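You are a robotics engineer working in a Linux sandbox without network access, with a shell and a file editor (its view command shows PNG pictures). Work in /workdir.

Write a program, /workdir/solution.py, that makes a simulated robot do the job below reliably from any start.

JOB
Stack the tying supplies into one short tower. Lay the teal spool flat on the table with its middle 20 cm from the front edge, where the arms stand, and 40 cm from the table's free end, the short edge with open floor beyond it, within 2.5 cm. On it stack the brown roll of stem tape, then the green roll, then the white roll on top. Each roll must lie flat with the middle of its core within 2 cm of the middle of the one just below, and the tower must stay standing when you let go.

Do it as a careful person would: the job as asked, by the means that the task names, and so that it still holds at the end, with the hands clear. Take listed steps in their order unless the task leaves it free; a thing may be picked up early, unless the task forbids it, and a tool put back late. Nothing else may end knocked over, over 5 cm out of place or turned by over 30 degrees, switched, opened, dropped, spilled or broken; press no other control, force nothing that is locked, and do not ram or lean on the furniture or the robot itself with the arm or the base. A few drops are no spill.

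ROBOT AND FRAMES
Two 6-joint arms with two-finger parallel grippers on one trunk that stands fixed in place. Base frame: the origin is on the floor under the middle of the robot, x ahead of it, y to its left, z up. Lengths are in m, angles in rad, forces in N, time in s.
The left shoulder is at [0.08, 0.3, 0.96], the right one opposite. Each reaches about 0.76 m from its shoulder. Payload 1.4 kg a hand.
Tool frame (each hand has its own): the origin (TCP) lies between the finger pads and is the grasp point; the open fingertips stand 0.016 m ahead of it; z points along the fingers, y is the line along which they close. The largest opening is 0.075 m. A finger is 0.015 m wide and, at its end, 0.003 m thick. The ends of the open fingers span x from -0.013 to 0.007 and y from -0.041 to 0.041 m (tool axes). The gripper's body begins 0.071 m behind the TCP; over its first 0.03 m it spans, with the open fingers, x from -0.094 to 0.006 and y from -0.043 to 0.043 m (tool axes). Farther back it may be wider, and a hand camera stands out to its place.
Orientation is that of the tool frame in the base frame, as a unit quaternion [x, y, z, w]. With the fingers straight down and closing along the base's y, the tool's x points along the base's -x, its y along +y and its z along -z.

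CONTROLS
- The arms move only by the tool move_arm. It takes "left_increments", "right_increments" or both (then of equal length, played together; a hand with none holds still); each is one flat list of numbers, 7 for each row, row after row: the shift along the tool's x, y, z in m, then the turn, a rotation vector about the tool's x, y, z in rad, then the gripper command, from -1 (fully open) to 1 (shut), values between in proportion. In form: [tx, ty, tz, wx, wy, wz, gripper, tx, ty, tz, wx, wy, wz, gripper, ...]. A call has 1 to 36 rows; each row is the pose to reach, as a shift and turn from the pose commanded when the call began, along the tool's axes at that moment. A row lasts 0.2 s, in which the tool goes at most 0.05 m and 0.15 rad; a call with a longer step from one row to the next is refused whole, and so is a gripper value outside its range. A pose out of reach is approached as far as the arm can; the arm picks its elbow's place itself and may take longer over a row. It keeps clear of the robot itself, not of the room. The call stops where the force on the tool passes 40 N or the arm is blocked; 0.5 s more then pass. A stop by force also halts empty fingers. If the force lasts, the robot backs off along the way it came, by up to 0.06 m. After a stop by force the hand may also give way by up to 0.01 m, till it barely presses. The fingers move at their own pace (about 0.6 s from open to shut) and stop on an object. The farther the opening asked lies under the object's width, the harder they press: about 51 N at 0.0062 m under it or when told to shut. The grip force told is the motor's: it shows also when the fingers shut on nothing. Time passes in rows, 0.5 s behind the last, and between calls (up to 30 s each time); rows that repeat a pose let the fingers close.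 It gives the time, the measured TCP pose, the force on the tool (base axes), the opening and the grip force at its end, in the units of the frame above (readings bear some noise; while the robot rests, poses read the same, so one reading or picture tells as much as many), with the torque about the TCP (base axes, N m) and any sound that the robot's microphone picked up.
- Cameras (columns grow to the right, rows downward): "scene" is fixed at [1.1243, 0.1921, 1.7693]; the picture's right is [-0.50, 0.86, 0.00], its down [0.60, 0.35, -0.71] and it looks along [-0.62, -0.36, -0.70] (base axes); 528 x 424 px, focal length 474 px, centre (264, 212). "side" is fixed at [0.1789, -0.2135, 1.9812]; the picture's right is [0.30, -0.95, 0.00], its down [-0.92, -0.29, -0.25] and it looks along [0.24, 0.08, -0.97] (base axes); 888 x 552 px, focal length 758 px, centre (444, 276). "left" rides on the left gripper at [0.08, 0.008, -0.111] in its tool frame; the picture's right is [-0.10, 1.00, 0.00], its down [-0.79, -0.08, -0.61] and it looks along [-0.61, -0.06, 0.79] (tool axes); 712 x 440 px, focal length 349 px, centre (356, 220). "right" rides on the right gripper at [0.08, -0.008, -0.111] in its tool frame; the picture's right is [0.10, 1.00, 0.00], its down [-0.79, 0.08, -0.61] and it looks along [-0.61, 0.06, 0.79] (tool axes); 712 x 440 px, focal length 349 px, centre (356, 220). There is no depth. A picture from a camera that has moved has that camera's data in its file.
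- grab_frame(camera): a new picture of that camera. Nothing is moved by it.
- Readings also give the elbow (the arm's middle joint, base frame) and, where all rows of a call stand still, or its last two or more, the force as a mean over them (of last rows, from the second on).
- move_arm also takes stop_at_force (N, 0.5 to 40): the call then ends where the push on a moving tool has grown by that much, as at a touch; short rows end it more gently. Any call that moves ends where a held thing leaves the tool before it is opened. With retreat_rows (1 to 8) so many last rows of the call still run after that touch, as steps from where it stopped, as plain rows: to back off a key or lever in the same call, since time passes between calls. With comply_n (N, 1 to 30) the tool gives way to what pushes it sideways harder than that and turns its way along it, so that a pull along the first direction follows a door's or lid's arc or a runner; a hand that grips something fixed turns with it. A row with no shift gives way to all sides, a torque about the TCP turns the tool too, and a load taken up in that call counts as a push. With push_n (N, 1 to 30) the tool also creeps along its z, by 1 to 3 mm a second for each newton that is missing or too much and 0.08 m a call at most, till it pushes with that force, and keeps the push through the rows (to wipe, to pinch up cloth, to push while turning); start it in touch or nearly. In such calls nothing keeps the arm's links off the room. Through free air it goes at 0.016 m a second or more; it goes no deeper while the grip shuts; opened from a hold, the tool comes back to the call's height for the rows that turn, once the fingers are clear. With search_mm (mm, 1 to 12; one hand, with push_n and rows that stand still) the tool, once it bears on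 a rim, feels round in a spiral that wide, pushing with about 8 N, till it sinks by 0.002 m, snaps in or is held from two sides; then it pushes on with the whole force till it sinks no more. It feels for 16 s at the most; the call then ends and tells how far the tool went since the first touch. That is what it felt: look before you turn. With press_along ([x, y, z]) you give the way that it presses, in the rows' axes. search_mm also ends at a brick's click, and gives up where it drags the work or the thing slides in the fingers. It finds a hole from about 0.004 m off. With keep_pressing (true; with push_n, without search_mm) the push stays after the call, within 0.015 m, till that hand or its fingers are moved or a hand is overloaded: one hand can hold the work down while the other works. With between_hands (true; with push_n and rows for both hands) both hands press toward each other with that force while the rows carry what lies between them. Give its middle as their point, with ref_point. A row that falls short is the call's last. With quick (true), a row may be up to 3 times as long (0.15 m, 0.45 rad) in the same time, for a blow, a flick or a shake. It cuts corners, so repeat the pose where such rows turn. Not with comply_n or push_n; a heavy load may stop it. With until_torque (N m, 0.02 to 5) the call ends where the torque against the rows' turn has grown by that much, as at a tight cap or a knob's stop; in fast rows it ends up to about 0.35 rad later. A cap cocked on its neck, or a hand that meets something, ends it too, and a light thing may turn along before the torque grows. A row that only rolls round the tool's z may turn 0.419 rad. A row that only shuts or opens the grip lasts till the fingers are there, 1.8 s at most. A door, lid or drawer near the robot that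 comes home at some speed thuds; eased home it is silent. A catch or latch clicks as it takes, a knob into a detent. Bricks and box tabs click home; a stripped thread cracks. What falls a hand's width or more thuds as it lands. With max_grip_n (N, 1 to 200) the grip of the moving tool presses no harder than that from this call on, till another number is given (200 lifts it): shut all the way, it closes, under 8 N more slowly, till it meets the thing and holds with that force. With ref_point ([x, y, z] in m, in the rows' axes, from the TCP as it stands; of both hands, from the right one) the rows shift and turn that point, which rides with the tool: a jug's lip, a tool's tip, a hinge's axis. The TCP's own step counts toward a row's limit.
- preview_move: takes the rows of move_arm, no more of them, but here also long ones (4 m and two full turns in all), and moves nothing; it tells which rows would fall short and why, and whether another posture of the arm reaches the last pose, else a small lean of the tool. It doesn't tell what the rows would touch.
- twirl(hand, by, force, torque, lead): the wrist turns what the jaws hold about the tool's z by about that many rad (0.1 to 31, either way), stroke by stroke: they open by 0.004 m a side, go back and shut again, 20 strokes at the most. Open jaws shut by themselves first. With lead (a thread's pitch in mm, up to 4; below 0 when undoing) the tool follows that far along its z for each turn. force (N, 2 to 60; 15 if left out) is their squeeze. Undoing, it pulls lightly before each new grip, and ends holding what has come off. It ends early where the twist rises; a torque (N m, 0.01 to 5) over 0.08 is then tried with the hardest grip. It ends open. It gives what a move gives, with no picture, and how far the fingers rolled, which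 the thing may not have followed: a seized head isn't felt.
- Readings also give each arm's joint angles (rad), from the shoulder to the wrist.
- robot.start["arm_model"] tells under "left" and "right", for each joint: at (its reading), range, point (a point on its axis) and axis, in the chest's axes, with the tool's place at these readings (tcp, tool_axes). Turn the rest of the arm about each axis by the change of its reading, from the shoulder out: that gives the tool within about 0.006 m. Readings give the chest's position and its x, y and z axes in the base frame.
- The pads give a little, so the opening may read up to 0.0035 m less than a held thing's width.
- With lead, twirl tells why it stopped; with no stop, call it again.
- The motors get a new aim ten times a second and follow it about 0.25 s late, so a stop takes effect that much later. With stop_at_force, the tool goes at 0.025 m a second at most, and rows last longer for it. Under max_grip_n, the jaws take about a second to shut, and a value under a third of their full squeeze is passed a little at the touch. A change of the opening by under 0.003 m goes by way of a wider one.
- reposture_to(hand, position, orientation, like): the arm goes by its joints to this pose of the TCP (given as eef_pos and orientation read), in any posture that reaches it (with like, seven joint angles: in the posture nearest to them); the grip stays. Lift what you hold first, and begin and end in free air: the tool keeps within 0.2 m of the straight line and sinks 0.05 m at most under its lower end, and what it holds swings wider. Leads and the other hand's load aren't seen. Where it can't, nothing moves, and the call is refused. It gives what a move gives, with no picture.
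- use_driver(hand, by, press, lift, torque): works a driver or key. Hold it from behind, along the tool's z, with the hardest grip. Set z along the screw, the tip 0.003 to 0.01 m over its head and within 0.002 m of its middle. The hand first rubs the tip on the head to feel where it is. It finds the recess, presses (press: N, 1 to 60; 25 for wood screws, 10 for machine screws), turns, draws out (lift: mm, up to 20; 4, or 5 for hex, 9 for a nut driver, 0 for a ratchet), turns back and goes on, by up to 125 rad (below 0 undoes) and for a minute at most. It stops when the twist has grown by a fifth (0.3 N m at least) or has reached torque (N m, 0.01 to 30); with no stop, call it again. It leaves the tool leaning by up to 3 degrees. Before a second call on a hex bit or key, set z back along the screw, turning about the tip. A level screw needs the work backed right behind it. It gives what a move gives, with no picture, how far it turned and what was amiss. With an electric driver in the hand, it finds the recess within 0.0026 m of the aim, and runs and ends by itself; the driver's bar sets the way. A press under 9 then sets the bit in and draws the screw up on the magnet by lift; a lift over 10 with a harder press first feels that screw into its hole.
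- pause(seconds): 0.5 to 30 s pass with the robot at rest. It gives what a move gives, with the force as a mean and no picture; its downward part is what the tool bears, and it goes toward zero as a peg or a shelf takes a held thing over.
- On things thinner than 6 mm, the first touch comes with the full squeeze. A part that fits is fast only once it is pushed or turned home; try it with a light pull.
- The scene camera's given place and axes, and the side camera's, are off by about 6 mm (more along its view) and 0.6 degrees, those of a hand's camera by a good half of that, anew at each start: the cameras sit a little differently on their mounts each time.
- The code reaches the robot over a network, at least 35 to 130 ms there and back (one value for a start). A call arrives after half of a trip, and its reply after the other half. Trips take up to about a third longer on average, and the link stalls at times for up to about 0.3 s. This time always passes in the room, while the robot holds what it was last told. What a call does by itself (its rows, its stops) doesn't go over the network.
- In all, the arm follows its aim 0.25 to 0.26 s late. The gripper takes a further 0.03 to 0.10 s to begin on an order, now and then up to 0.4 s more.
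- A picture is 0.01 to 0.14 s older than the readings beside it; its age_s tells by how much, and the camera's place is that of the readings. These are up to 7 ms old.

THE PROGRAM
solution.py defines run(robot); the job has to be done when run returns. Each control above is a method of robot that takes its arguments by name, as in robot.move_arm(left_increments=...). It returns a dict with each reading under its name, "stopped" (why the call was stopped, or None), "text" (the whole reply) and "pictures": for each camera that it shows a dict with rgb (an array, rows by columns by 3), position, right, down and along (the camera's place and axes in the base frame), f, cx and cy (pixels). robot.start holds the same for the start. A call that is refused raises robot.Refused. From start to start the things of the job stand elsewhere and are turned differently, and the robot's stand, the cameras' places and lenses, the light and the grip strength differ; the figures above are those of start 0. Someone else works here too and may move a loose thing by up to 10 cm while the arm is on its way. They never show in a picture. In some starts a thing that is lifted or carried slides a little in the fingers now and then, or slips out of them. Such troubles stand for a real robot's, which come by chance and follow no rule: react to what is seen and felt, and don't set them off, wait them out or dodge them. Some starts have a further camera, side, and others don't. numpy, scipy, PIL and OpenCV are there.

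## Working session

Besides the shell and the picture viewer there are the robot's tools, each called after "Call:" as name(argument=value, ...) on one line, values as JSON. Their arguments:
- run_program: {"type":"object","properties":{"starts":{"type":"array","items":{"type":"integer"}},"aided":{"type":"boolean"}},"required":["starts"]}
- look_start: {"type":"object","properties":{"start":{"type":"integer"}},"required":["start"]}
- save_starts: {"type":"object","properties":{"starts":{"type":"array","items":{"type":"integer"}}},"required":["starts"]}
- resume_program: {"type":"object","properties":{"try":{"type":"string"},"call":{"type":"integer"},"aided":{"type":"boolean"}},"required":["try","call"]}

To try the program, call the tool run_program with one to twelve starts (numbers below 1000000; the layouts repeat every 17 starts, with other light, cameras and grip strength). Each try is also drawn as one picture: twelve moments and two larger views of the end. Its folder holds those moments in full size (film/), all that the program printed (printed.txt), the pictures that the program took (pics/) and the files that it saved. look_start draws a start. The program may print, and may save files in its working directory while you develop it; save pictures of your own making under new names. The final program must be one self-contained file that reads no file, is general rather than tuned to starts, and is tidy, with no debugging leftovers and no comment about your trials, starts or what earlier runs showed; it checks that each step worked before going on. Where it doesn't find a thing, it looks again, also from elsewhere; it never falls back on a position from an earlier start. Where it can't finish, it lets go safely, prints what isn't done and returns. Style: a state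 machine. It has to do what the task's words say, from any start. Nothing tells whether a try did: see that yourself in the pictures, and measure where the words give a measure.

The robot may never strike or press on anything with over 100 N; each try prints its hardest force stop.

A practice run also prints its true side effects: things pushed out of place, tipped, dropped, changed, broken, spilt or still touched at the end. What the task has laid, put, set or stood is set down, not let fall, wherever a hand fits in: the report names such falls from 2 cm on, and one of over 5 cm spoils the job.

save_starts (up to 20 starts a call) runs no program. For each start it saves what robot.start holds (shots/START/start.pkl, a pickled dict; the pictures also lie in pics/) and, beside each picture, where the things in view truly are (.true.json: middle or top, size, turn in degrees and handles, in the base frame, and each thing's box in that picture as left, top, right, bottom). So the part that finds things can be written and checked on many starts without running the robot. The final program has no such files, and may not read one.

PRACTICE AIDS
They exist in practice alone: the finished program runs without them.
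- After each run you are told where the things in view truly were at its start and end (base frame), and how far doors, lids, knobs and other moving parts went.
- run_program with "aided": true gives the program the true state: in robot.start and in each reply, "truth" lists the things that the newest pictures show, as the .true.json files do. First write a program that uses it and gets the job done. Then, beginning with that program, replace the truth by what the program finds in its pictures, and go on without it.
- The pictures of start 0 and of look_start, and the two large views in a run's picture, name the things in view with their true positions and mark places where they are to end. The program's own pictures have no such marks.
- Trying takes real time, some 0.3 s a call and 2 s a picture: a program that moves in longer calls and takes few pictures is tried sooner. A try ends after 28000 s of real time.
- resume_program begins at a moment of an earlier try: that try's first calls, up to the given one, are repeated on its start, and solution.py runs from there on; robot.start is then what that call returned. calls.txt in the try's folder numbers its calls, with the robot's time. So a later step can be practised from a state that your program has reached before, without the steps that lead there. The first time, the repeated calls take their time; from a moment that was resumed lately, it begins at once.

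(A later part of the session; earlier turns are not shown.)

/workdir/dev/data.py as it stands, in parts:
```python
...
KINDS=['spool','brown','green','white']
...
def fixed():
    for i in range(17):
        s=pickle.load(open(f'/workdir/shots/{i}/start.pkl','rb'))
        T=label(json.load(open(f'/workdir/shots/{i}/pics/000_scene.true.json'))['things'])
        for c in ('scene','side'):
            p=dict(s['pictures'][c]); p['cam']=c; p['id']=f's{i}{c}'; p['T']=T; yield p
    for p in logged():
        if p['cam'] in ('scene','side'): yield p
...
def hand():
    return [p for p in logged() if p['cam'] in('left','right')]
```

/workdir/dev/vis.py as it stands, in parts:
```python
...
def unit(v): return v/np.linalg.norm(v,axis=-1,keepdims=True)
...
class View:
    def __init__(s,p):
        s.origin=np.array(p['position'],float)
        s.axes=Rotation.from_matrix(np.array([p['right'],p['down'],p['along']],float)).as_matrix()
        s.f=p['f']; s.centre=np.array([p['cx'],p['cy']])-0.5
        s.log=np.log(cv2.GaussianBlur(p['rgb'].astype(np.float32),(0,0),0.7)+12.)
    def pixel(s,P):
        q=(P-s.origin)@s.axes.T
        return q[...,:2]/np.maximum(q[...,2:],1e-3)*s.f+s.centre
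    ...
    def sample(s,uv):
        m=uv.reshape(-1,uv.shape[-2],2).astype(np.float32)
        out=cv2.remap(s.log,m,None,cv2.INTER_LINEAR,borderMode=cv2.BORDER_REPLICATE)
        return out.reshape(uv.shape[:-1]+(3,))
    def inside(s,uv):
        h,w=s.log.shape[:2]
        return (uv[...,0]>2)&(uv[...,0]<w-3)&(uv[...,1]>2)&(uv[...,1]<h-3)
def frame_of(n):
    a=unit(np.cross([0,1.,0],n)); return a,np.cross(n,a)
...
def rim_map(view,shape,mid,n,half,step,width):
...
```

View /tmp/a.png

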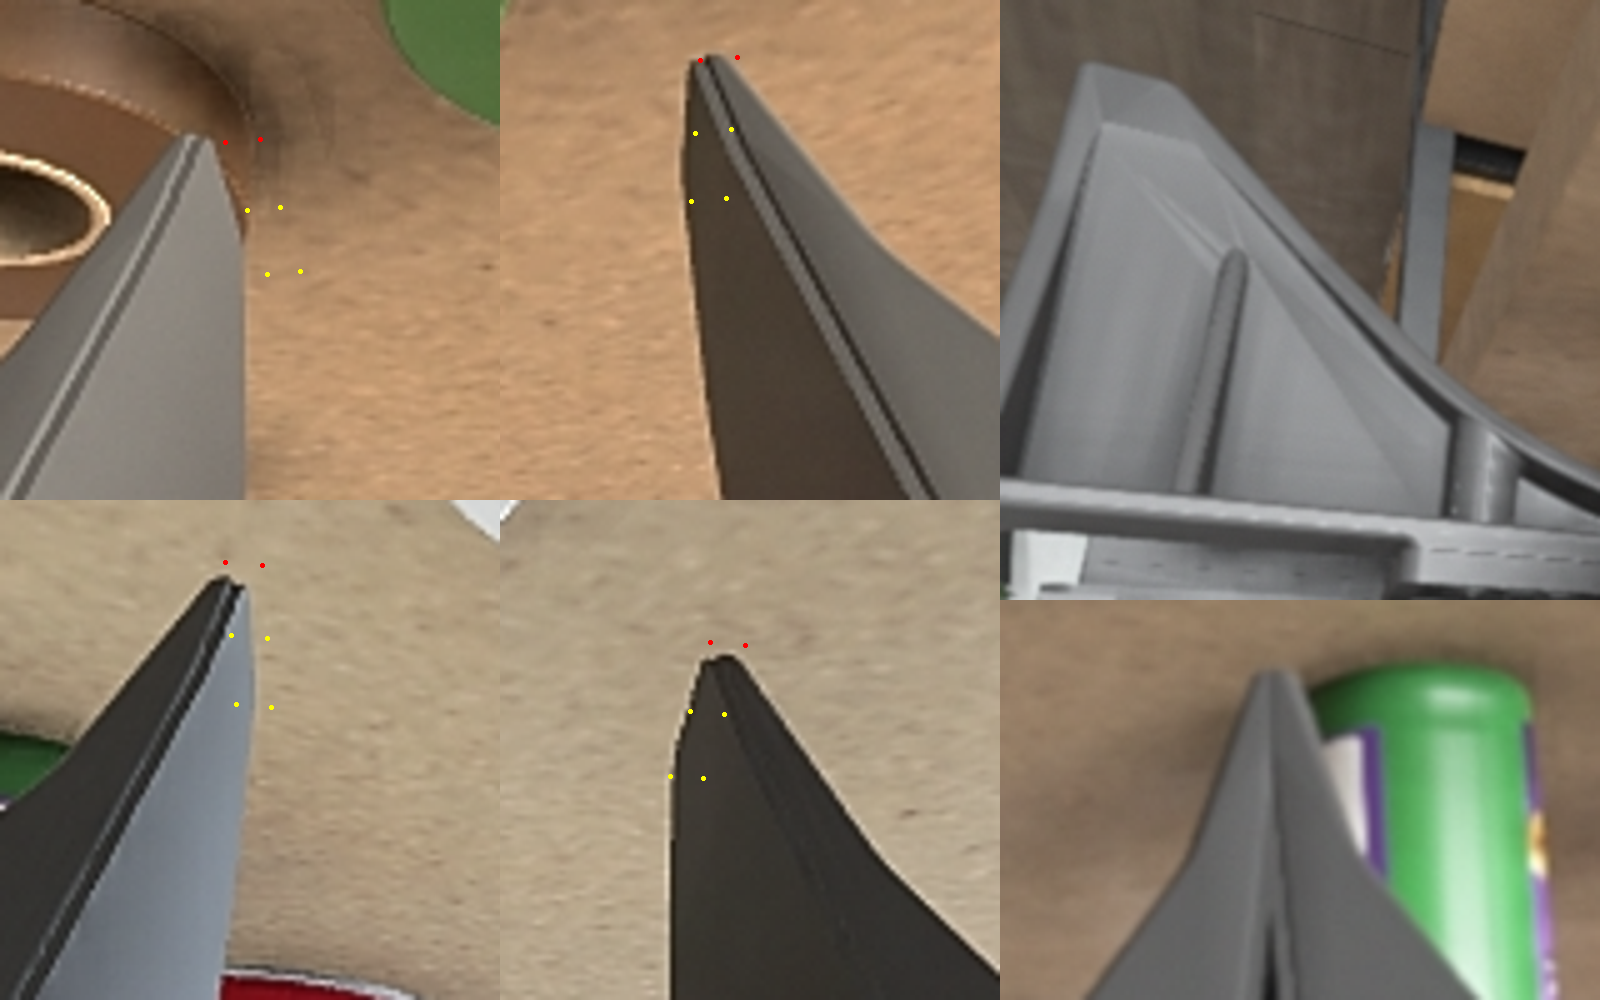

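```bash
cd /workdir; cat > dev/t2.py <<'E'
import sys,time; sys.path.insert(0,'/workdir/dev')
from data import *; from vis import *
from scipy.optimize import least_squares
H=hand()
def model(m,op):
    xf,xb,sb,th,so=m
    pts=[];tan=[]
    for s in (-1,1):
        for a,b,n in (((xb,0,0.016),(xb-sb*0.03,0,-0.014),14),((xf,0,0.016),(xb,0,0.016),5),((xf,th,0.016),(xf,th+so*0.017,-0.001),14),((xf,0.0003,0.016),(xf,th-0.0003,0.016),3)):
            a=np.array(a);b=np.array(b)
            for t in (np.arange(n)+0.5)/n:
                q=a+(b-a)*t; pts.append([q[0],s*(op/2+q[1]),q[2]]); tan.append((b-a)*[1,s,1])
    return np.array(pts),unit(np.array(tan))
def meas(v,p,m,d,span):
    P,T=model(m,p['opening']); W=p['tcp']+(P+d)@p['R'].T
    uv=v.pixel(W); nr=unit(v.pixel(W+1e-4*T@p['R'].T)-uv)[:,::-1]*[1,-1]
    s=np.arange(-2*span-1,2*span+1.01,0.5); prof=v.sample(uv[:,None]+nr[:,None]*s[:,None])
    g=np.linalg.norm(prof[:,2:]-prof[:,:-2],axis=2); s=s[1:-1]
    peak=(g[:,1:-1]>=g[:,:-2])&(g[:,1:-1]>g[:,2:]); q=g/(g+0.06)
    j=(peak*q[:,1:-1]*np.exp(-0.5*(s[1:-1]/span)**2)).argmax(1)+1; i=np.arange(len(j))
    off=s[j]+0.25*(g[i,j-1]-g[i,j+1])/np.minimum(g[i,j-1]-2*g[i,j]+g[i,j+1],-1e-6)*peak[i,j-1]
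    return uv+nr*off[:,None],nr,q[i,j]*peak[i,j-1]
def coarse(v,p,m):
    P,T=model(m,p['opening']); W=p['tcp']+P@p['R'].T
    uv=v.pixel(W); nr=unit(v.pixel(W+1e-4*T@p['R'].T)-uv)[:,::-1]*[1,-1]
    t=np.arange(-0.008,0.0081,0.0005); D=np.stack(np.meshgrid(t,t,np.arange(-0.008,0.0081,0.002)),-1).reshape(-1,3)@v.axes
    U=v.pixel(W+D[:,None]); g=np.linalg.norm(v.sample(U+nr)-v.sample(U-nr),axis=2); S=(g/(g+0.1)).mean(1)
    return D[S.argmax()]@p['R']
m=np.array([0.006,-0.006,0.6,0.003,0.2]); V=[View(p) for p in H]
D=np.array([coarse(v,p,m) for v,p in zip(V,H)])
for span in (3,2,2,1.5,1.5):
    M=[meas(v,p,m,d,span) for v,p,d in zip(V,H,D)]
    def r1(k,m,d):
        p=H[k]; P,_=model(m,p['opening']); u,nr,w=M[k]
        return ((V[k].pixel(p['tcp']+(P+d)@p['R'].T)-u)*nr).sum(1)*w
    for it in range(2):
        D=np.array([least_squares(lambda d:r1(k,m,d*1e-3),D[k]*1e3,loss='cauchy',f_scale=0.5).x*1e-3 for k in range(len(H))])
        m=least_squares(lambda mm:np.concatenate([r1(k,mm,D[k]) for k in range(0,len(H),2)]),m,loss='cauchy',f_scale=0.5,x_scale=[1e-3,1e-3,.1,1e-3,.1]).x
    print(m.round(4),np.median(np.abs(np.concatenate([r1(k,m,D[k]) for k in range(len(H))]))).round(2),(D.mean(0)*1e3).round(1))
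    if span>1.5: D=np.array([coarse(v,p,m) for v,p in zip(V,H)])
G={}
for p,d,v in zip(H,D,V): G.setdefault((p['id'].split('_')[0],p['cam']),[]).append(np.r_[d,p['R'].T@(v.origin-p['tcp'])]*1e3)
for k,g in G.items(): g=np.array(g); print(k,np.median(g,0).round(1),g[:,:3].std(0).round(1))
E
python3 dev/t2.py
```

```text
[ 0.0063 -0.0047  0.7547  0.0029  0.1799] 0.2 [-0.7  0.5 -0.6]
[ 0.0065 -0.0049  0.764   0.0027  0.1808] 0.19 [-0.6  0.5 -0.9]
[ 0.0066 -0.0051  0.7597  0.0027  0.1799] 0.2 [-0.6  0.5 -1.1]
[ 0.0066 -0.0053  0.756   0.0026  0.1804] 0.19 [-0.6  0.5 -1.2]
[ 0.0066 -0.0053  0.7563  0.0026  0.1803] 0.19 [-0.6  0.5 -1.2]
('10', 'left') [ 1.100e+00 -2.000e-01  1.000e-01  8.060e+01  6.800e+00 -1.112e+02] [0.2 0.1 0.4]
('10', 'right') [  -3.7   -0.3   -1.6   80.8   -7.4 -109.4] [0.5 0.2 0.2]
('11', 'left') [  -3.7   -1.     1.9   79.8    8.5 -110.3] [0.1 0.4 0.4]
('11', 'right') [   1.1    1.6   -2.7   81.1   -7.9 -110. ] [0.2 0.1 0.2]
('14', 'left') [   5.1    4.    -1.    80.4    8.9 -110.6] [0.4 0.1 0.2]
('14', 'right') [   0.5   -0.3   -3.8   81.1   -8.2 -110. ] [0.1 0.2 0.1]
('15', 'left') [  -0.9    2.4   -4.4   79.8    8.7 -110.7] [0.2 0.1 0.3]
('15', 'right') [ 1.000e-01 -7.000e-01 -1.500e+00  8.130e+01 -8.200e+00 -1.098e+02] [0.3 0.2 0.2]
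('3', 'left') [   3.8   -2.3   -5.5   81.     8.  -111.4] [0.2 0.2 0.2]
('3', 'right') [   2.2    0.4   -6.4   80.5   -8.  -109.8] [0.3 0.1 0.2]
('5', 'left') [  -1.8   -0.3   -1.1   81.     6.9 -111.3] [0.2 0.4 0.1]
('5', 'right') [  -2.5    1.5    2.4   80.8   -7.5 -109.6] [0.2 0.1 0.1]
('6', 'left') [  -0.4    4.5   -4.    79.6    8.3 -110.4] [0.1 0.2 0.1]
('6', 'right') [  -1.7   -1.2    2.    81.2   -7.9 -110.1] [0.1 0.2 0.1]
('7', 'left') [  -6.2   -0.8    4.6   79.7    8.2 -110.2] [0.2 0.3 0.2]
('7', 'right') [  -3.     0.7    3.6   81.4   -8.1 -110. ] [0.2 0.2 0. ]
```

Call:
save_starts(starts=[17,18,19,20,21,22,23,24,25,26,27,28,29,30,31,32,33,40,45,48])

```text
shots/17: start.pkl, pics/000_scene.true.json, pics/000_right.true.json, pics/000_left.true.json, pics/000_side.true.json
shots/18: start.pkl, pics/000_scene.true.json, pics/000_right.true.json, pics/000_left.true.json, pics/000_side.true.json
shots/19: start.pkl, pics/000_scene.true.json, pics/000_right.true.json, pics/000_left.true.json, pics/000_side.true.json
shots/20: start.pkl, pics/000_scene.true.json, pics/000_right.true.json, pics/000_left.true.json, pics/000_side.true.json
shots/21: start.pkl, pics/000_scene.true.json, pics/000_right.true.json, pics/000_left.true.json, pics/000_side.true.json
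shots/22: start.pkl, pics/000_scene.true.json, pics/000_right.true.json, pics/000_left.true.json, pics/000_side.true.json
shots/23: start.pkl, pics/000_scene.true.json, pics/000_right.true.json, pics/000_left.true.json, pics/000_side.true.json
shots/24: start.pkl, pics/000_scene.true.json, pics/000_right.true.json, pics/000_left.true.json, pics/000_side.true.json
shots/25: start.pkl, pics/000_scene.true.json, pics/000_right.true.json, pics/000_left.true.json, pics/000_side.true.json
shots/26: start.pkl, pics/000_scene.true.json, pics/000_right.true.json, pics/000_left.true.json, pics/000_side.true.json
shots/27: start.pkl, pics/000_scene.true.json, pics/000_right.true.json, pics/000_left.true.json, pics/000_side.true.json
shots/28: start.pkl, pics/000_scene.true.json, pics/000_right.true.json, pics/000_left.true.json, pics/000_side.true.json
shots/29: start.pkl, pics/000_scene.true.json, pics/000_right.true.json, pics/000_left.true.json, pics/000_side.true.json
shots/30: start.pkl, pics/000_scene.true.json, pics/000_right.true.json, pics/000_left.true.json, pics/000_side.true.json
shots/31: start.pkl, pics/000_scene.true.json, pics/000_right.true.json, pics/000_left.true.json, pics/000_side.true.json
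shots/32: start.pkl, pics/000_scene.true.json, pics/000_right.true.json, pics/000_left.true.json, pics/000_side.true.json
shots/33: start.pkl, pics/000_scene.true.json, pics/000_right.true.json, pics/000_left.true.json, pics/000_side.true.json
shots/40: start.pkl, pics/000_scene.true.json, pics/000_right.true.json, pics/000_left.true.json, pics/000_side.true.json
shots/45: start.pkl, pics/000_scene.true.json, pics/000_right.true.json, pics/000_left.true.json, pics/000_side.true.json
shots/48: start.pkl, pics/000_scene.true.json, pics/000_right.true.json, pics/000_left.true.json, pics/000_side.true.json
```

```bash
cd /workdir; sed -i "s/    for i in range(17):/    for i in sorted(int(d.split('\/')[-1]) for d in glob.glob('\/workdir\/shots\/*')):/; s/        for c in ('scene','side'):/        for c in [c for c in ('scene','side') if c in s['pictures']]:/" dev/data.py; cat > dev/t3.py <<'E'
import sys,time; sys.path.insert(0,'/workdir/dev')
from data import *; from vis import *
def colours(v,sh,top,n):
    a,b=frame_of(n); t=np.arange(48)*2*np.pi/48; ring=np.cos(t)[:,None]*a+np.sin(t)[:,None]*b
    def med(P):
        u=v.pixel(P); ok=v.inside(u); return np.median(v.sample(u)[ok],0) if ok.any() else np.full(3,np.nan)
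    face=med(top+ring*(sh.radius-0.008)); eye=unit(v.origin-top)
    near=ring[np.argsort(-ring@eye)[:16]]
    wall=med(top+near*sh.radius-n*sh.height/2)
    bench=med(np.vstack([top-n*sh.height+ring*(sh.radius+r) for r in (0.02,0.035,0.05)]))
    f=lambda c:np.array([c.mean(),c[0]-c[2],c[1]-(c[0]+c[2])/2])
    return np.r_[f(face-bench),f(wall-bench)]
St={}; Z={}
for p in list(fixed())+hand():
    v=View(p); hd=p['cam'] in('left','right')
    for k in KINDS:
        if k not in p['T']: continue
        sh=SHAPES[k]; tr=np.array(p['T'][k]['centre']); tr[2]=0.9+sh.height
        u=v.pixel(tr)
        if not v.inside(u) or (hd and (np.linalg.norm(tr-v.origin)>0.3 or u[1]>170)): continue
        best=[]; side=unit(np.cross(UP,v.axes[2]))
        for pitch in ((-4,0,4) if hd else (0,)):
          for sc in ((0.92,1,1.08) if hd else (1,)):
            Rm=Rotation.from_rotvec(side*np.radians(pitch)).as_matrix(); mid=v.origin+sc*Rm@(tr-v.origin); n=Rm@UP
            P,S=rim_map(v,sh,mid,n,0.1,0.0015,0.002); S=S*(np.linalg.norm(P-mid,axis=2)<0.04)
            i=np.unravel_index(S.argmax(),S.shape); best.append((S[i],P[i],n))
        sc,c,n=max(best,key=lambda b:b[0])
        c2,n2,q=fit(v,sh,c,n,0.05,0.3) if hd else fit(v,sh,c,n,[0.05,0.05,1e-4],1e-4,spans=(1.5,1.5,1))
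        if hd and q<0.7: continue
        if not hd and k=='spool': Z.setdefault(p['cam'],[]).append(fit(v,sh,c2,n,0.2,1e-4,spans=(1.5,1.5,1,1))[0][2]-tr[2])
        St.setdefault(('hand' if hd else p['cam'],k),[]).append(np.r_[sc,q,np.linalg.norm(c2-tr),colours(v,sh,c2,n2)])
np.set_printoptions(precision=2,suppress=True,linewidth=170)
print('score q err | face L,RB,G | wall L,RB,G')
for k,a in sorted(St.items()):
    a=np.array(a); print(k,len(a),' '.join(f'[{lo:.2f} {m:.2f} {hi:.2f}]' for lo,m,hi in zip(*np.nanpercentile(a,[0,50,100],axis=0))))
for k,z in Z.items(): print(k,np.percentile(z,[0,10,50,90,100])*1e3)
print([p['id'] for p in fixed() if p['cam']=='side'].__len__(), [p['id'] for p in fixed() if p['cam']=='scene'].__len__())
E
python3 dev/t3.py
```

```text
score q err | face L,RB,G | wall L,RB,G
('hand', 'brown') 36 [0.71 0.90 0.98] [0.71 0.90 0.98] [0.00 0.01 0.05] [-0.54 -0.41 0.14] [-0.24 0.07 0.18] [-0.06 -0.04 -0.02] [-1.16 -0.92 -0.27] [0.09 0.23 0.28] [-0.03 -0.01 0.01]
('hand', 'green') 35 [0.73 0.91 0.98] [0.71 0.90 0.99] [0.00 0.01 0.02] [-0.51 -0.41 -0.01] [-0.28 -0.19 -0.12] [0.13 0.34 0.38] [-1.15 -0.91 -0.37] [-0.26 -0.09 0.06] [0.27 0.33 0.42]
('hand', 'spool') 11 [0.62 0.77 0.92] [0.81 0.94 0.97] [0.00 0.01 0.01] [0.04 0.08 0.18] [-0.40 -0.36 -0.31] [-0.00 0.04 0.07] [-0.53 -0.47 -0.33] [-0.91 -0.73 -0.61] [0.15 0.17 0.25]
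('hand', 'white') 24 [0.77 0.86 0.93] [0.75 0.82 0.95] [0.00 0.01 0.01] [0.34 0.43 0.48] [-0.36 -0.31 -0.28] [-0.03 -0.01 -0.00] [-0.33 -0.14 -0.01] [-0.26 -0.19 -0.14] [-0.02 -0.01 0.00]
('scene', 'brown') 53 [0.66 0.80 0.91] [0.64 0.84 0.96] [0.00 0.01 0.03] [-0.44 -0.37 -0.22] [-0.08 0.06 0.12] [-0.04 -0.03 -0.02] [-1.34 -1.03 -0.45] [0.13 0.25 0.37] [-0.03 -0.00 0.03]
('scene', 'green') 53 [0.69 0.83 0.90] [0.66 0.80 0.96] [0.00 0.01 0.03] [-0.40 -0.34 0.00] [-0.28 -0.21 -0.14] [0.13 0.29 0.33] [-1.30 -1.03 -0.67] [-0.13 0.04 0.23] [0.15 0.27 0.38]
('scene', 'spool') 53 [0.77 0.96 1.02] [0.57 0.78 0.94] [0.00 0.01 0.03] [0.02 0.14 0.22] [-0.43 -0.39 -0.20] [0.01 0.06 0.07] [-1.33 -0.91 -0.28] [-0.73 -0.51 -0.22] [0.08 0.13 0.18]
('scene', 'white') 53 [0.72 0.92 1.01] [0.54 0.73 0.81] [0.00 0.01 0.03] [0.39 0.43 0.51] [-0.36 -0.30 -0.26] [-0.04 -0.01 0.00] [-0.51 -0.17 0.59] [-0.35 -0.17 -0.05] [-0.06 -0.01 0.01]
('side', 'brown') 45 [0.76 0.84 0.99] [0.61 0.87 0.97] [0.00 0.01 0.02] [-0.40 -0.36 -0.25] [0.01 0.04 0.07] [-0.04 -0.03 -0.01] [-0.84 -0.60 -0.28] [0.02 0.10 0.21] [-0.02 -0.01 0.01]
('side', 'green') 45 [0.82 0.93 1.00] [0.67 0.92 0.98] [0.00 0.01 0.02] [-0.41 -0.35 -0.28] [-0.26 -0.22 -0.19] [0.26 0.31 0.35] [-0.88 -0.62 -0.29] [-0.15 -0.04 0.06] [0.11 0.21 0.26]
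('side', 'spool') 45 [0.89 1.02 1.05] [0.73 0.89 1.00] [0.00 0.01 0.02] [0.10 0.16 0.27] [-0.43 -0.41 -0.36] [0.04 0.07 0.08] [-0.80 -0.39 -0.03] [-0.41 -0.31 -0.25] [0.02 0.06 0.09]
('side', 'white') 45 [0.85 0.97 1.02] [0.59 0.70 0.80] [0.00 0.01 0.02] [0.35 0.43 0.46] [-0.36 -0.32 -0.28] [-0.03 -0.01 -0.00] [-0.19 0.11 0.45] [-0.35 -0.23 -0.16] [-0.03 -0.01 0.00]
scene [-6.73 -4.4   6.8  15.38 23.02]
side [-3.28 -1.72  2.98  8.77 18.03]
45 53
```

```bash
cd /workdir; mkdir -p src; cat > src/a_head.py <<'E'
"""Stack the tying supplies: the teal spool on its spot, then the brown, green and white roll on it.

The program is a state machine (class Job). The fixed cameras tell where the bench's edges and the
things are; the hand cameras guide every touch, since the hands lie somewhat off their readings.
The spool is wider than the gripper, so it is slid with the shut fingertips in its hole. The rolls
are gripped across, carried low and set down.
"""
from dataclasses import dataclass
from enum import Enum, auto

import cv2
import numpy as np
from scipy import ndimage, sparse
from scipy.sparse.csgraph import dijkstra
from scipy.spatial.transform import Rotation

UP = np.array([0.0, 0.0, 1.0])

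# The job.
FROM_FRONT_EDGE = 0.20
FROM_FREE_END = 0.40
STACK_ORDER = ("brown", "green", "white")
SPOT_AIM, SPOT_LIMIT = 0.012, 0.025        # the spool's distance from its spot: aimed for, allowed
CORE_AIM, CORE_LIMIT = 0.011, 0.020        # a roll's offset from the one below: aimed for, allowed
USUAL_BENCH_HEIGHT = 0.90


@dataclass(frozen=True)
class Shape:
    radius: float
    height: float
    core_radii: tuple
    flange: float = 0.0


SPOOL = Shape(0.052, 0.019, (0.008,), flange=0.0015)
ROLL = Shape(0.033, 0.0127, (0.0127, 0.015))
SHAPES = {"spool": SPOOL, "brown": ROLL, "green": ROLL, "white": ROLL}

# Lightness, red against blue and greenness, as logarithms relative to the bench around the thing.
FACE_TINTS = {"spool": (0.13, -0.39, 0.06), "brown": (-0.37, 0.05, -0.03),
              "green": (-0.35, -0.21, 0.30), "white": (0.43, -0.31, -0.01)}
WALL_TINTS = {"spool": (-0.60, -0.70, 0.17), "brown": (-0.80, 0.21, -0.01),
              "green": (-0.80, -0.09, 0.33), "white": (-0.10, -0.19, -0.01)}


# ---------------------------------------------------------------- geometry

def unit(v):
    return v / np.linalg.norm(v, axis=-1, keepdims=True)


def flat(v):
    """The horizontal part of a vector."""
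    return np.asarray(v, float) * (1.0, 1.0, 0.0)


def apart(a, b):
    """The horizontal distance between points."""
    return np.linalg.norm(flat(np.subtract(a, b)), axis=-1)


def at_height(point, z):
    return flat(point) + z * UP


def heading(angle):
    return np.array([np.cos(angle), np.sin(angle), 0.0])


def turn(rotation_vector):
    return Rotation.from_rotvec(rotation_vector).as_matrix()


def turn_onto(a, b):
    """The shortest rotation that takes unit vector a to unit vector b."""
    axis = np.cross(a, b)
    return turn(axis / max(np.linalg.norm(axis), 1e-9) * angle_between(a, b))


def angle_between(a, b):
    return np.arctan2(np.linalg.norm(np.cross(a, b)), a @ b)


def plane_axes(normal):
    first = unit(np.cross((0.0, 1.0, 0.0), normal))
    return first, np.cross(normal, first)


def compass(normal, count):
    """Unit vectors all round in the plane with this normal."""
    first, second = plane_axes(normal)
    angles = np.linspace(0, 2 * np.pi, count, endpoint=False)[:, None]
    return np.cos(angles) * first + np.sin(angles) * second


def steps(half, step):
    count = int(round(half / step))
    return np.arange(-count, count + 1) * step


def lattice(*axes):
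    return np.stack(np.meshgrid(*axes, indexing="ij"), axis=-1)


E
cat > src/b_vision.py <<'E'
# ---------------------------------------------------------------- pictures

class View:
    """A picture in logarithmic colour, with its camera and a mask of what can't be seen in it."""

    def __init__(self, picture, origin=None, axes=None):
        given_axes = Rotation.from_matrix([picture["right"], picture["down"], picture["along"]]).as_matrix()
        self.origin = np.array(picture["position"], float) if origin is None else origin
        self.axes = given_axes if axes is None else axes
        self.focal = picture["f"]
        self.centre = np.array([picture["cx"], picture["cy"]]) - 0.5
        self.colour = np.log(cv2.GaussianBlur(np.asarray(picture["rgb"], np.float32), (0, 0), 0.7) + 12.0)
        self.open = np.zeros(self.colour.shape[:2], np.uint8)
        self.open[2:-2, 2:-2] = 1

    def pixels(self, points):
        local = (points - self.origin) @ self.axes.T
        return local[..., :2] / np.maximum(local[..., 2:], 1e-3) * self.focal + self.centre

    def colours(self, pixels):
        return self._lookup(self.colour, pixels, cv2.INTER_LINEAR).reshape(pixels.shape[:-1] + (3,))

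    def shows(self, pixels):
        return self._lookup(self.open, pixels, cv2.INTER_NEAREST).reshape(pixels.shape[:-1]) > 0

    @staticmethod
    def _lookup(image, pixels, interpolation):
        table = np.clip(pixels, -1e4, 1e4).reshape(-1, pixels.shape[-2], 2).astype(np.float32)
        return cv2.remap(image, table, None, interpolation)

    def median_colour(self, points):
        pixels = self.pixels(points.reshape(-1, 3))
        shown = self.shows(pixels)
        return np.median(self.colours(pixels)[shown], axis=0) if shown.sum() >= 4 else np.full(3, np.nan)

    def hide(self, points):
        """Mask the convex body with these corners."""
        hull = cv2.convexHull(np.clip(self.pixels(points), -1e4, 1e4).round().astype(np.int32))
        self.open = cv2.fillConvexPoly(self.open.copy(), hull, 0)

    def slide_to_height(self, point, z):
        """The point at height z that shows at the same pixel."""
        return self.origin + (point - self.origin) * (z - self.origin[2]) / (point[2] - self.origin[2])

    def trace(self, points, tangents):
        """The pixels of points on an outline, and the outline's normals there."""
        pixels = self.pixels(points)
        along = unit(self.pixels(points + 1e-4 * tangents) - pixels + 1e-12)
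        return pixels, along[..., ::-1] * (1, -1)

    def best_shift(self, points, tangents, shifts):
        """Which of these shifts lays an outline on the picture's edges best, and how well."""
        normals = self.trace(points, tangents)[1]
        pixels = self.pixels(points + shifts[:, None])
        contrast = np.linalg.norm(self.colours(pixels + normals) - self.colours(pixels - normals), axis=-1)
        scores = (contrast / (contrast + 0.1) * self.shows(pixels)).mean(axis=1)
        return shifts[scores.argmax()], scores.max()

    def nearest_edges(self, pixels, normals, span):
        """For each pixel, the way along its normal to the likeliest edge, and that edge's contrast."""
        ways = steps(2 * span + 1, 0.5)
        profile = self.colours(pixels[:, None] + normals[:, None] * ways[:, None])
        contrast = np.linalg.norm(profile[:, 2:] - profile[:, :-2], axis=-1)
        before, here, after, ways = contrast[:, :-2], contrast[:, 1:-1], contrast[:, 2:], ways[2:-2]
        peaks = here * ((here >= before) & (here > after))
        best = np.arange(len(pixels)), (peaks / (peaks + 0.06) * np.exp(-0.5 * (ways / span) ** 2)).argmax(axis=1)
        bend = np.minimum(before[best] - 2 * here[best] + after[best], -1e-6)
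        fraction = np.clip(0.25 * (before[best] - after[best]) / bend, -0.25, 0.25)
        return ways[best[1]] + fraction, peaks[best] * self.shows(pixels)

    def fit(self, outline, guess, spread, spans):
        """Move an outline onto the picture's edges.

        outline(values) gives points and tangents; spread says how far each value may stray from
        its guess, and spans how many pixels to search in each round. Returns the values and the
        share of the visible outline that then lies on an edge.
        """
        values, stiffness = np.array(guess, float), np.diag((2.0 / np.asarray(spread, float)) ** 2)
        for span in spans:
            pixels, normals = self.trace(*outline(values))
            ways, contrast = self.nearest_edges(pixels, normals, span)
            slopes = np.stack([((self.pixels(outline(values + nudge)[0]) - pixels) * normals).sum(axis=1)
                               for nudge in 1e-4 * np.eye(len(values))], axis=1) / 1e-4
            change = np.zeros(len(values))
            for scale in (span, span / 2, span / 3):
                weights = contrast / (contrast + 0.06) / (1 + ((ways - slopes @ change) / scale) ** 2) ** 2
                weighted = slopes.T * weights
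                change = np.linalg.solve(weighted @ slopes + stiffness,
                                         weighted @ ways + stiffness @ (guess - values))
            values = values + change
        on_edge = (np.abs(ways - slopes @ change) < 0.8) & (contrast > 0.02)
        return values, on_edge.sum() / max(self.shows(pixels).sum(), 0.4 * len(pixels))


def tint(colour):
    red, green, blue = np.moveaxis(colour, -1, 0)
    return np.stack([(red + green + blue) / 3, red - blue, green - (red + blue) / 2], axis=-1)


# ---------------------------------------------------------------- finding the discs

@dataclass
class Disc:
    """The spool or a roll: the middle of its top face, that face's normal and how well it was seen."""
    shape: Shape
    top: np.ndarray
    normal: np.ndarray
    quality: float = 0.0

    @property
    def bottom(self):
        return self.top - self.shape.height * self.normal

    def corners(self, margin=0.001):
        rim = compass(self.normal, 24) * (self.shape.radius + margin)
        return np.vstack([self.top + rim + margin * self.normal, self.bottom + rim - margin * self.normal])


def disc_outline(view, disc):
    """The circles of a disc that face the camera, as a function of its place and slope."""
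    shape, eye = disc.shape, view.origin - disc.top
    circles = [(shape.radius, 0.0, 72), (shape.radius, shape.height, 72)]
    circles += [(radius, 0.0, 32) for radius in shape.core_radii]
    if shape.flange and shape.flange * view.focal / np.linalg.norm(eye) > 1.5:
        circles.append((shape.radius, shape.flange, 72))
    rows = []
    for radius, depth, count in circles:
        angles = np.linspace(0, 2 * np.pi, count, endpoint=False)
        facing = compass(disc.normal, count) @ eye > 1.5 * radius
        rows += [(radius, depth, angle) for angle in (angles[facing] if depth else angles)]
    radii, depths, angles = np.array(rows).T[:, :, None]

    def outline(values):
        normal = unit(np.append(values[3:], 1.0))
        first, second = plane_axes(normal)
        outward = np.cos(angles) * first + np.sin(angles) * second
        return values[:3] + radii * outward - depths * normal, np.cross(normal, outward)

    return outline, np.append(disc.top, disc.normal[:2] / disc.normal[2])


def fit_disc(view, disc, spread, slope_spread, spans):
    outline, guess = disc_outline(view, disc)
    values, quality = view.fit(outline, guess, (*spread, slope_spread, slope_spread), spans)
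    return Disc(disc.shape, values[:3], unit(np.append(values[3:], 1.0)), quality)


def fit_near_disc(view, disc):
    """The whole pose of a disc close to a hand's camera."""
    fits = [fit_disc(view, disc, (0.05, 0.05, 0.05), 0.3, spans)
            for spans in ((8, 6, 4, 3, 2, 2, 1.5, 1.5), (3, 3, 2, 2, 1.5, 1.5))]
    return max(fits, key=lambda fitted: fitted.quality)


def fit_far_disc(view, disc, height_spread=1e-4):
    """The place of a disc that is taken to lie flat."""
    return fit_disc(view, disc, (0.1, 0.1, height_spread), 1e-4, (1.5, 1.5, 1, 1))


def circle_kernel(radius, step, width):
    way = steps(radius + 3 * width, step)
    spots = way[None, :] + 1j * way[:, None]
    weights = np.exp(-0.5 * ((np.abs(spots) - radius) / width) ** 2)
    return weights / weights.sum() * np.exp(2j * np.angle(spots))


def round_things(view, shape, middle, normal, half, with_core=True, step=0.0015, width=0.002):
    """Discs whose top faces lie in this plane, found by edges that run round in circles."""
    first, second = plane_axes(normal)
    way = steps(half + shape.radius, step)
    plane = middle + way[None, :, None] * first + way[:, None, None] * second
    pixels = view.pixels(plane)
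    image = view.colours(pixels)
    slope = (cv2.Sobel(image, cv2.CV_32F, 1, 0) + 1j * cv2.Sobel(image, cv2.CV_32F, 0, 1)) / 8
    strength = cv2.GaussianBlur((np.abs(slope) ** 2).sum(axis=2), (0, 0), width / step)
    grain = ((slope ** 2).sum(axis=2) * view.shows(pixels) / (strength + 0.02 ** 2)).astype(np.complex64)
    radii = (shape.radius, np.mean(shape.core_radii)) if with_core else (shape.radius,)
    score = 1.0
    for radius in radii:
        kernel = circle_kernel(radius, step, width)
        match = cv2.filter2D(grain.real, -1, kernel.real) + cv2.filter2D(grain.imag, -1, kernel.imag)
        score = score * np.maximum(match, 0) ** (1 / len(radii))
    peaks = (score > 0.25) & (score == ndimage.maximum_filter(score, int(0.02 / step)))
    peaks &= np.linalg.norm(plane - middle, axis=2) < half
    return [Disc(shape, top, normal, quality) for top, quality in zip(plane[peaks], score[peaks])]


def bench_colour_around(view, foot):
    ring = compass(UP, 48)
    return view.median_colour(np.array([foot + radius * ring for radius in (0.06, 0.075, 0.09)]))


def kind_of(view, disc, bench_colour, by_wall=False):
    """Which thing a disc is by its colour, or None. Seen at a slant faces may glare, walls don't."""
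    ring = compass(disc.normal, 48)
    if by_wall:
        facing = ring[np.argsort(ring @ (disc.top - view.origin))[:16]]
        points, tints = (disc.top + disc.bottom) / 2 + disc.shape.radius * facing, WALL_TINTS
    else:
        points, tints = disc.top + (disc.shape.radius - 0.008) * ring, FACE_TINTS
    seen = tint(view.median_colour(points) - bench_colour)
    leeway = (0.35, 0.12, 0.07) if by_wall else (0.13, 0.08, 0.06)
    misses = {kind: np.linalg.norm((seen - tints[kind]) / leeway)
              for kind, shape in SHAPES.items() if shape == disc.shape}
    kind = min(misses, key=misses.get)
    return kind if misses[kind] < 4.5 else None


def find_far_discs(view, middle, half=0.5):
    """The things that a camera shows from afar, each taken to lie on the bench around middle."""
    found = {}
    for shape in (SPOOL, ROLL):
        for rough in round_things(view, shape, middle + shape.height * UP, UP, half, with_core=shape == ROLL):
            disc = fit_far_disc(view, rough)
            disc.quality = min(disc.quality, rough.quality)
            kind = kind_of(view, disc, bench_colour_around(view, disc.bottom))
            if kind and disc.quality > (found[kind].quality if kind in found else 0.35):
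                found[kind] = disc
    return found


# ---------------------------------------------------------------- finding the bench

def like_bench(colours, bench_colour):
    return (np.abs(tint(colours - bench_colour)) < (0.55, 0.13, 0.06)).all(axis=-1)


def find_edge(view, inside, angles, along, reach, bench_colour):
    """The first straight border met on going outward over the bench from the point inside.

    Tries the given directions outward; along gives the stretch of the border to examine, to the
    left of that direction. Returns the direction's angle and the distance, or None.
    """
    ways, gap = np.arange(0.0, reach, 0.002), 2
    contrast = np.zeros((len(angles), len(ways) - 2 * gap))
    for row, angle in enumerate(angles):
        points = inside + ways[:, None, None] * heading(angle) + along[:, None] * heading(angle + np.pi / 2)
        pixels = view.pixels(points)
        colours, shown = view.colours(pixels), view.shows(pixels)
        usable = like_bench(colours[:-2 * gap], bench_colour) & shown[:-2 * gap] & shown[2 * gap:]
        change = np.ma.array(colours[2 * gap:] - colours[:-2 * gap], mask=np.repeat(~usable[..., None], 3, axis=2))
        length = usable.sum(axis=1) * abs(along[1] - along[0])
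        contrast[row] = np.linalg.norm(np.ma.median(change, axis=1).filled(0.0), axis=1) * (length > 0.1)
    strongest = contrast.max(axis=0)
    peaks = np.flatnonzero((strongest > 0.1) & (strongest == ndimage.maximum_filter1d(strongest, 5)))
    if not len(peaks):
        return None
    rough_angle, rough_way = angles[contrast[:, peaks[0]].argmax()], ways[peaks[0] + gap]

    def outline(values):
        tangent = heading(values[0] + np.pi / 2)
        return inside + values[1] * heading(values[0]) + along[:, None] * tangent, np.tile(tangent, (len(along), 1))

    return view.fit(outline, np.array([rough_angle, rough_way]), (0.03, 0.005), (1.5, 1, 1))[0]


def measure_bench(view, foot):
    """How a point on the bench lies to its edges: (forward angle, way to the front, way to the end).

    The way to the free end is measured to the left, so it is negative for an end on the right.
    What the picture doesn't show is NaN.
    """
    colour = bench_colour_around(view, foot)
    front = find_edge(view, foot, np.pi + np.radians(steps(15, 1)), np.arange(-0.15, 0.45, 0.005), 0.45, colour)
    if front is None:
        return np.full(3, np.nan)
    forward, to_front = front[0] - np.pi, front[1]
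    for side in (1, -1):
        stretch = -side * (np.arange(0.02, 0.36, 0.004) - to_front)
        angles = forward + side * np.pi / 2 + np.radians(steps(2, 1))
        end = find_edge(view, foot, angles, stretch, 0.7, colour)
        if end is not None:
            beyond = foot + lattice(end[1] + np.arange(0.02, 0.12, 0.01), stretch[::4]) @ [
                heading(end[0]), heading(end[0] + np.pi / 2)]
            pixels = view.pixels(beyond)
            floor = ~like_bench(view.colours(pixels), colour)[view.shows(pixels)]
            if len(floor) and floor.mean() > 0.5:
                return np.array([forward, to_front, side * end[1]])
    return np.array([forward, to_front, np.nan])


E
cat > dev/t4.py <<'E'
import sys,time; sys.path.insert(0,'/workdir/dev')
from data import *
exec(open('/workdir/src/a_head.py').read()+open('/workdir/src/b_vision.py').read())
E=[];t0=time.time();Q={}
for p in fixed():
    v=View(p); F=find_far_discs(v,np.array([0.5,0,0.9])); T=p['T']; msg=''
    for k in KINDS:
        if k not in F: msg+=f' no {k}'
        elif k in T:
            Q.setdefault(k,[]).append(F[k].quality)
            if apart(F[k].top,T[k]['centre'])>0.035: msg+=f' wrong {k} {F[k].top.round(2)} {F[k].quality:.2f}'
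    if 'spool' in F:
        m=measure_bench(v,F['spool'].bottom); c=T['spool']['centre']; tb=T['table']['top']
        e=np.array([np.degrees(m[0]),1e3*(m[1]-(c[0]-tb[0]+0.27)),1e3*(m[2]-(tb[1]+0.45-c[1]))]); E.append(e)
        if not (np.abs(e)<[1.5,7,7]).all(): msg+=f' bench {e.round(1)}'
    if msg: print(p['id'],msg)
E=np.array(E); print(np.nanmedian(E,0),np.nanpercentile(np.abs(E),[50,90,100],axis=0).round(1),(time.time()-t0)/len(E))
print({k:np.percentile(q,[0,10,50]).round(2) for k,q in Q.items()})
E
python3 dev/t4.py
```

```text
s0scene  wrong spool [ 0.77 -0.21  0.92] 0.69 bench [  1.3 216.6 324.5]
s0side  bench [ -1.  -84.9   6.5]
s1scene  wrong spool [ 0.78 -0.16  0.92] 0.79 bench [  1.  329.7 321.7]
s1side  wrong spool [ 0.81 -0.15  0.92] 0.98 bench [nan nan nan]
s2scene  bench [-0.3 -1.   nan]
s3scene  wrong spool [ 0.83 -0.09  0.92] 0.83 bench [2.000e-01 2.275e+02       nan]
s3side  wrong spool [ 0.82 -0.11  0.92] 0.94 bench [  2.  219.6   nan]
s4scene  wrong spool [ 0.79 -0.04  0.92] 0.74 bench [ -5.1 145.9 300.7]
s4side  bench [  6.1 -79.9  -0.6]
s5scene  bench [-1.5 41.3 -0.8]
s5side  wrong spool [ 0.76 -0.2   0.92] 0.75 bench [  3.9 231.3 293. ]
s6scene  bench [  7.9 -42.3   nan]
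s6side  wrong spool [ 0.88 -0.09  0.92] 0.83 bench [-2.000e-01  3.820e+02  3.079e+02]
s7scene  wrong spool [ 0.81 -0.12  0.92] 0.78 bench [ 10.  201.4   nan]
s7side  wrong spool [ 0.81 -0.15  0.92] 0.89 bench [ -2.  224.8 318.8]
s8scene  wrong spool [ 0.82 -0.16  0.92] 0.77 bench [  8.1 213.5   nan]
s9scene  wrong spool [ 0.77 -0.19  0.92] 0.90 bench [ -7.5 160.  264.3]
s10scene  wrong spool [ 0.81 -0.15  0.92] 0.82 bench [ -4.4 142.2  96.6]
s11side  bench [0.  0.1 nan]
s12scene  wrong spool [ 0.8  -0.15  0.92] 0.88 bench [ -9.2  95.8 112.7]
s13scene  wrong spool [ 0.77 -0.09  0.92] 0.78 bench [-13.8 195.2   nan]
s14scene  bench [   1.9 -105.5    5. ]
s14side  wrong spool [ 0.76 -0.1   0.92] 0.96 bench [1.000e-01 2.266e+02 3.133e+02]
s15scene  wrong spool [ 0.81 -0.15  0.92] 0.80 bench [  7. 202.  nan]
s16scene  bench [ 0.4 -0.9  nan]
s16side  bench [-5.  -0.8 17.6]
s17scene  bench [ -0.2 -81.8   nan]
s18scene  wrong spool [ 0.81 -0.16  0.92] 0.74 bench [  1. 327. 330.]
s18side  wrong spool [ 0.82 -0.15  0.92] 0.93 bench [nan nan nan]
s19scene  wrong spool [ 0.79 -0.14  0.92] 0.71 bench [-10.1 178.3   nan]
s19side  bench [ 2.8 15.4  2.8]
s20scene  bench [  3.4 -97.8   nan]
s20side  bench [-10.9 -16.1   nan]
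s21scene  wrong spool [ 0.81 -0.07  0.92] 0.81 bench [  7.8 238.1 346.6]
s21side  wrong spool [ 0.81 -0.05  0.92] 0.95 bench [nan nan nan]
s22side  bench [ 4.1 18.5  0.9]
s23scene  bench [ -0.  -36.7   9.1]
s23side  wrong spool [ 0.89 -0.09  0.92] 0.83 bench [2.000e-01 3.834e+02 3.055e+02]
s24scene  wrong spool [ 0.79 -0.17  0.92] 0.75 bench [3.000e-01 2.075e+02 3.280e+02]
s25scene  wrong spool [ 0.8  -0.17  0.92] 0.80 bench [  5.6 165.5 327.6]
s26scene  wrong spool [ 0.77 -0.2   0.92] 0.83 bench [  1.2 249.6 290.6]
s26side  bench [  6.2 -55.6   0.3]
s27scene  wrong spool [ 0.8  -0.17  0.92] 0.85 bench [ -5.  131.  302.5]
s27side  wrong spool [ 0.82 -0.16  0.92] 0.95 bench [nan nan nan]
s28scene  wrong spool [ 0.74 -0.09  0.92] 0.88 bench [ -7.1 333.4 234.3]
s28side  bench [ 0.2 -0.   nan]
s29scene  bench [-0.1 -0.7  nan]
s29side  bench [-13.  -16.3   nan]
s30scene  bench [  9.9 -71.6 -15.3]
s30side  bench [  8.9 -78.7   nan]
s31scene  bench [   2.5 -101.     nan]
s31side  bench [  4.  -96.2   nan]
s32scene  bench [  6.7 -82.4   8. ]
s32side  bench [  7.7 -72.9   nan]
s33scene  wrong spool [ 0.8  -0.16  0.92] 0.90 bench [ -4.9 127.6 314.3]
s33side  wrong spool [ 0.81 -0.17  0.92] 0.90 bench [-11.9 264.8 316.3]
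s40scene  wrong spool [ 0.88 -0.07  0.92] 0.88 bench [  3.3 283.5   nan]
s40side  wrong spool [ 0.88 -0.09  0.92] 0.92 bench [ -9.9 309.6   nan]
s45scene  wrong spool [ 0.72 -0.11  0.92] 0.77 bench [ -2.7 340.  260.6]
s45side  bench [0.2 0.8 nan]
s48scene  wrong spool [ 0.74 -0.09  0.92] 0.80 bench [ -2.2 214.7 311.7]
s48side  bench [  4.  -96.1  -1.8]
10_0sidepark  wrong spool [ 0.82 -0.17  0.92] 0.90 bench [nan nan nan]
10_1scenepark  wrong spool [ 0.81 -0.15  0.92] 0.82 bench [ -4.4 142.1  96.9]
10_11sceneend  wrong spool [ 0.81 -0.15  0.92] 0.82 bench [ -4.4 141.9  93.9]
11_0sidepark  bench [ 0.  0. nan]
14_0sidepark  wrong spool [ 0.76 -0.1   0.92] 0.96 bench [  1.2 227.6 309.3]
14_1scenepark  bench [  3.7 -93.5   1.5]
15_1scenepark  wrong spool [ 0.81 -0.15  0.92] 0.80 bench [  6.9 201.9   nan]
15_12sceneend  wrong spool [ 0.81 -0.15  0.92] 0.80 bench [  6.9 201.9   nan]
3_0sidepark  wrong spool [ 0.82 -0.11  0.92] 0.93 bench [  2.  219.7   nan]
3_1scenepark  wrong spool [ 0.83 -0.09  0.92] 0.82 bench [  1.2 227.3   nan]
3_13sceneend  wrong spool [ 0.83 -0.09  0.92] 0.84 bench [1.000e-01 2.275e+02       nan]
5_0sidepark  wrong spool [ 0.76 -0.2   0.92] 0.74 bench [  3.8 231.1 291.2]
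5_1scenepark  wrong spool [ 0.75 -0.2   0.92] 0.80 bench [-13.9  78.8  82.5]
5_13sceneend  wrong spool [ 0.75 -0.2   0.92] 0.78 bench [-14.  83.  82.]
6_10sceneend  wrong spool [ 0.88 -0.1   0.92] 0.78 bench [  4.8 277.4 333. ]
7_0sidepark  wrong spool [ 0.81 -0.15  0.92] 0.92 bench [ -2.  224.4 318.9]
7_1scenepark  wrong spool [ 0.81 -0.12  0.92] 0.76 bench [  9.3 198.6   nan]
7_12sceneend  wrong spool [ 0.81 -0.12  0.92] 0.78 bench [  9.4 199.    nan]
[ 0.18836964 41.28383831 17.55572972] [[  2.2  96.2  17.6]
 [  9.8 261.8 321.7]
 [ 14.  383.4 346.6]] 1.961327998005614
{'spool': array([0.69, 0.77, 0.88]), 'brown': array([0.6 , 0.66, 0.8 ]), 'green': array([0.67, 0.7 , 0.82]), 'white': array([0.54, 0.66, 0.71])}
```

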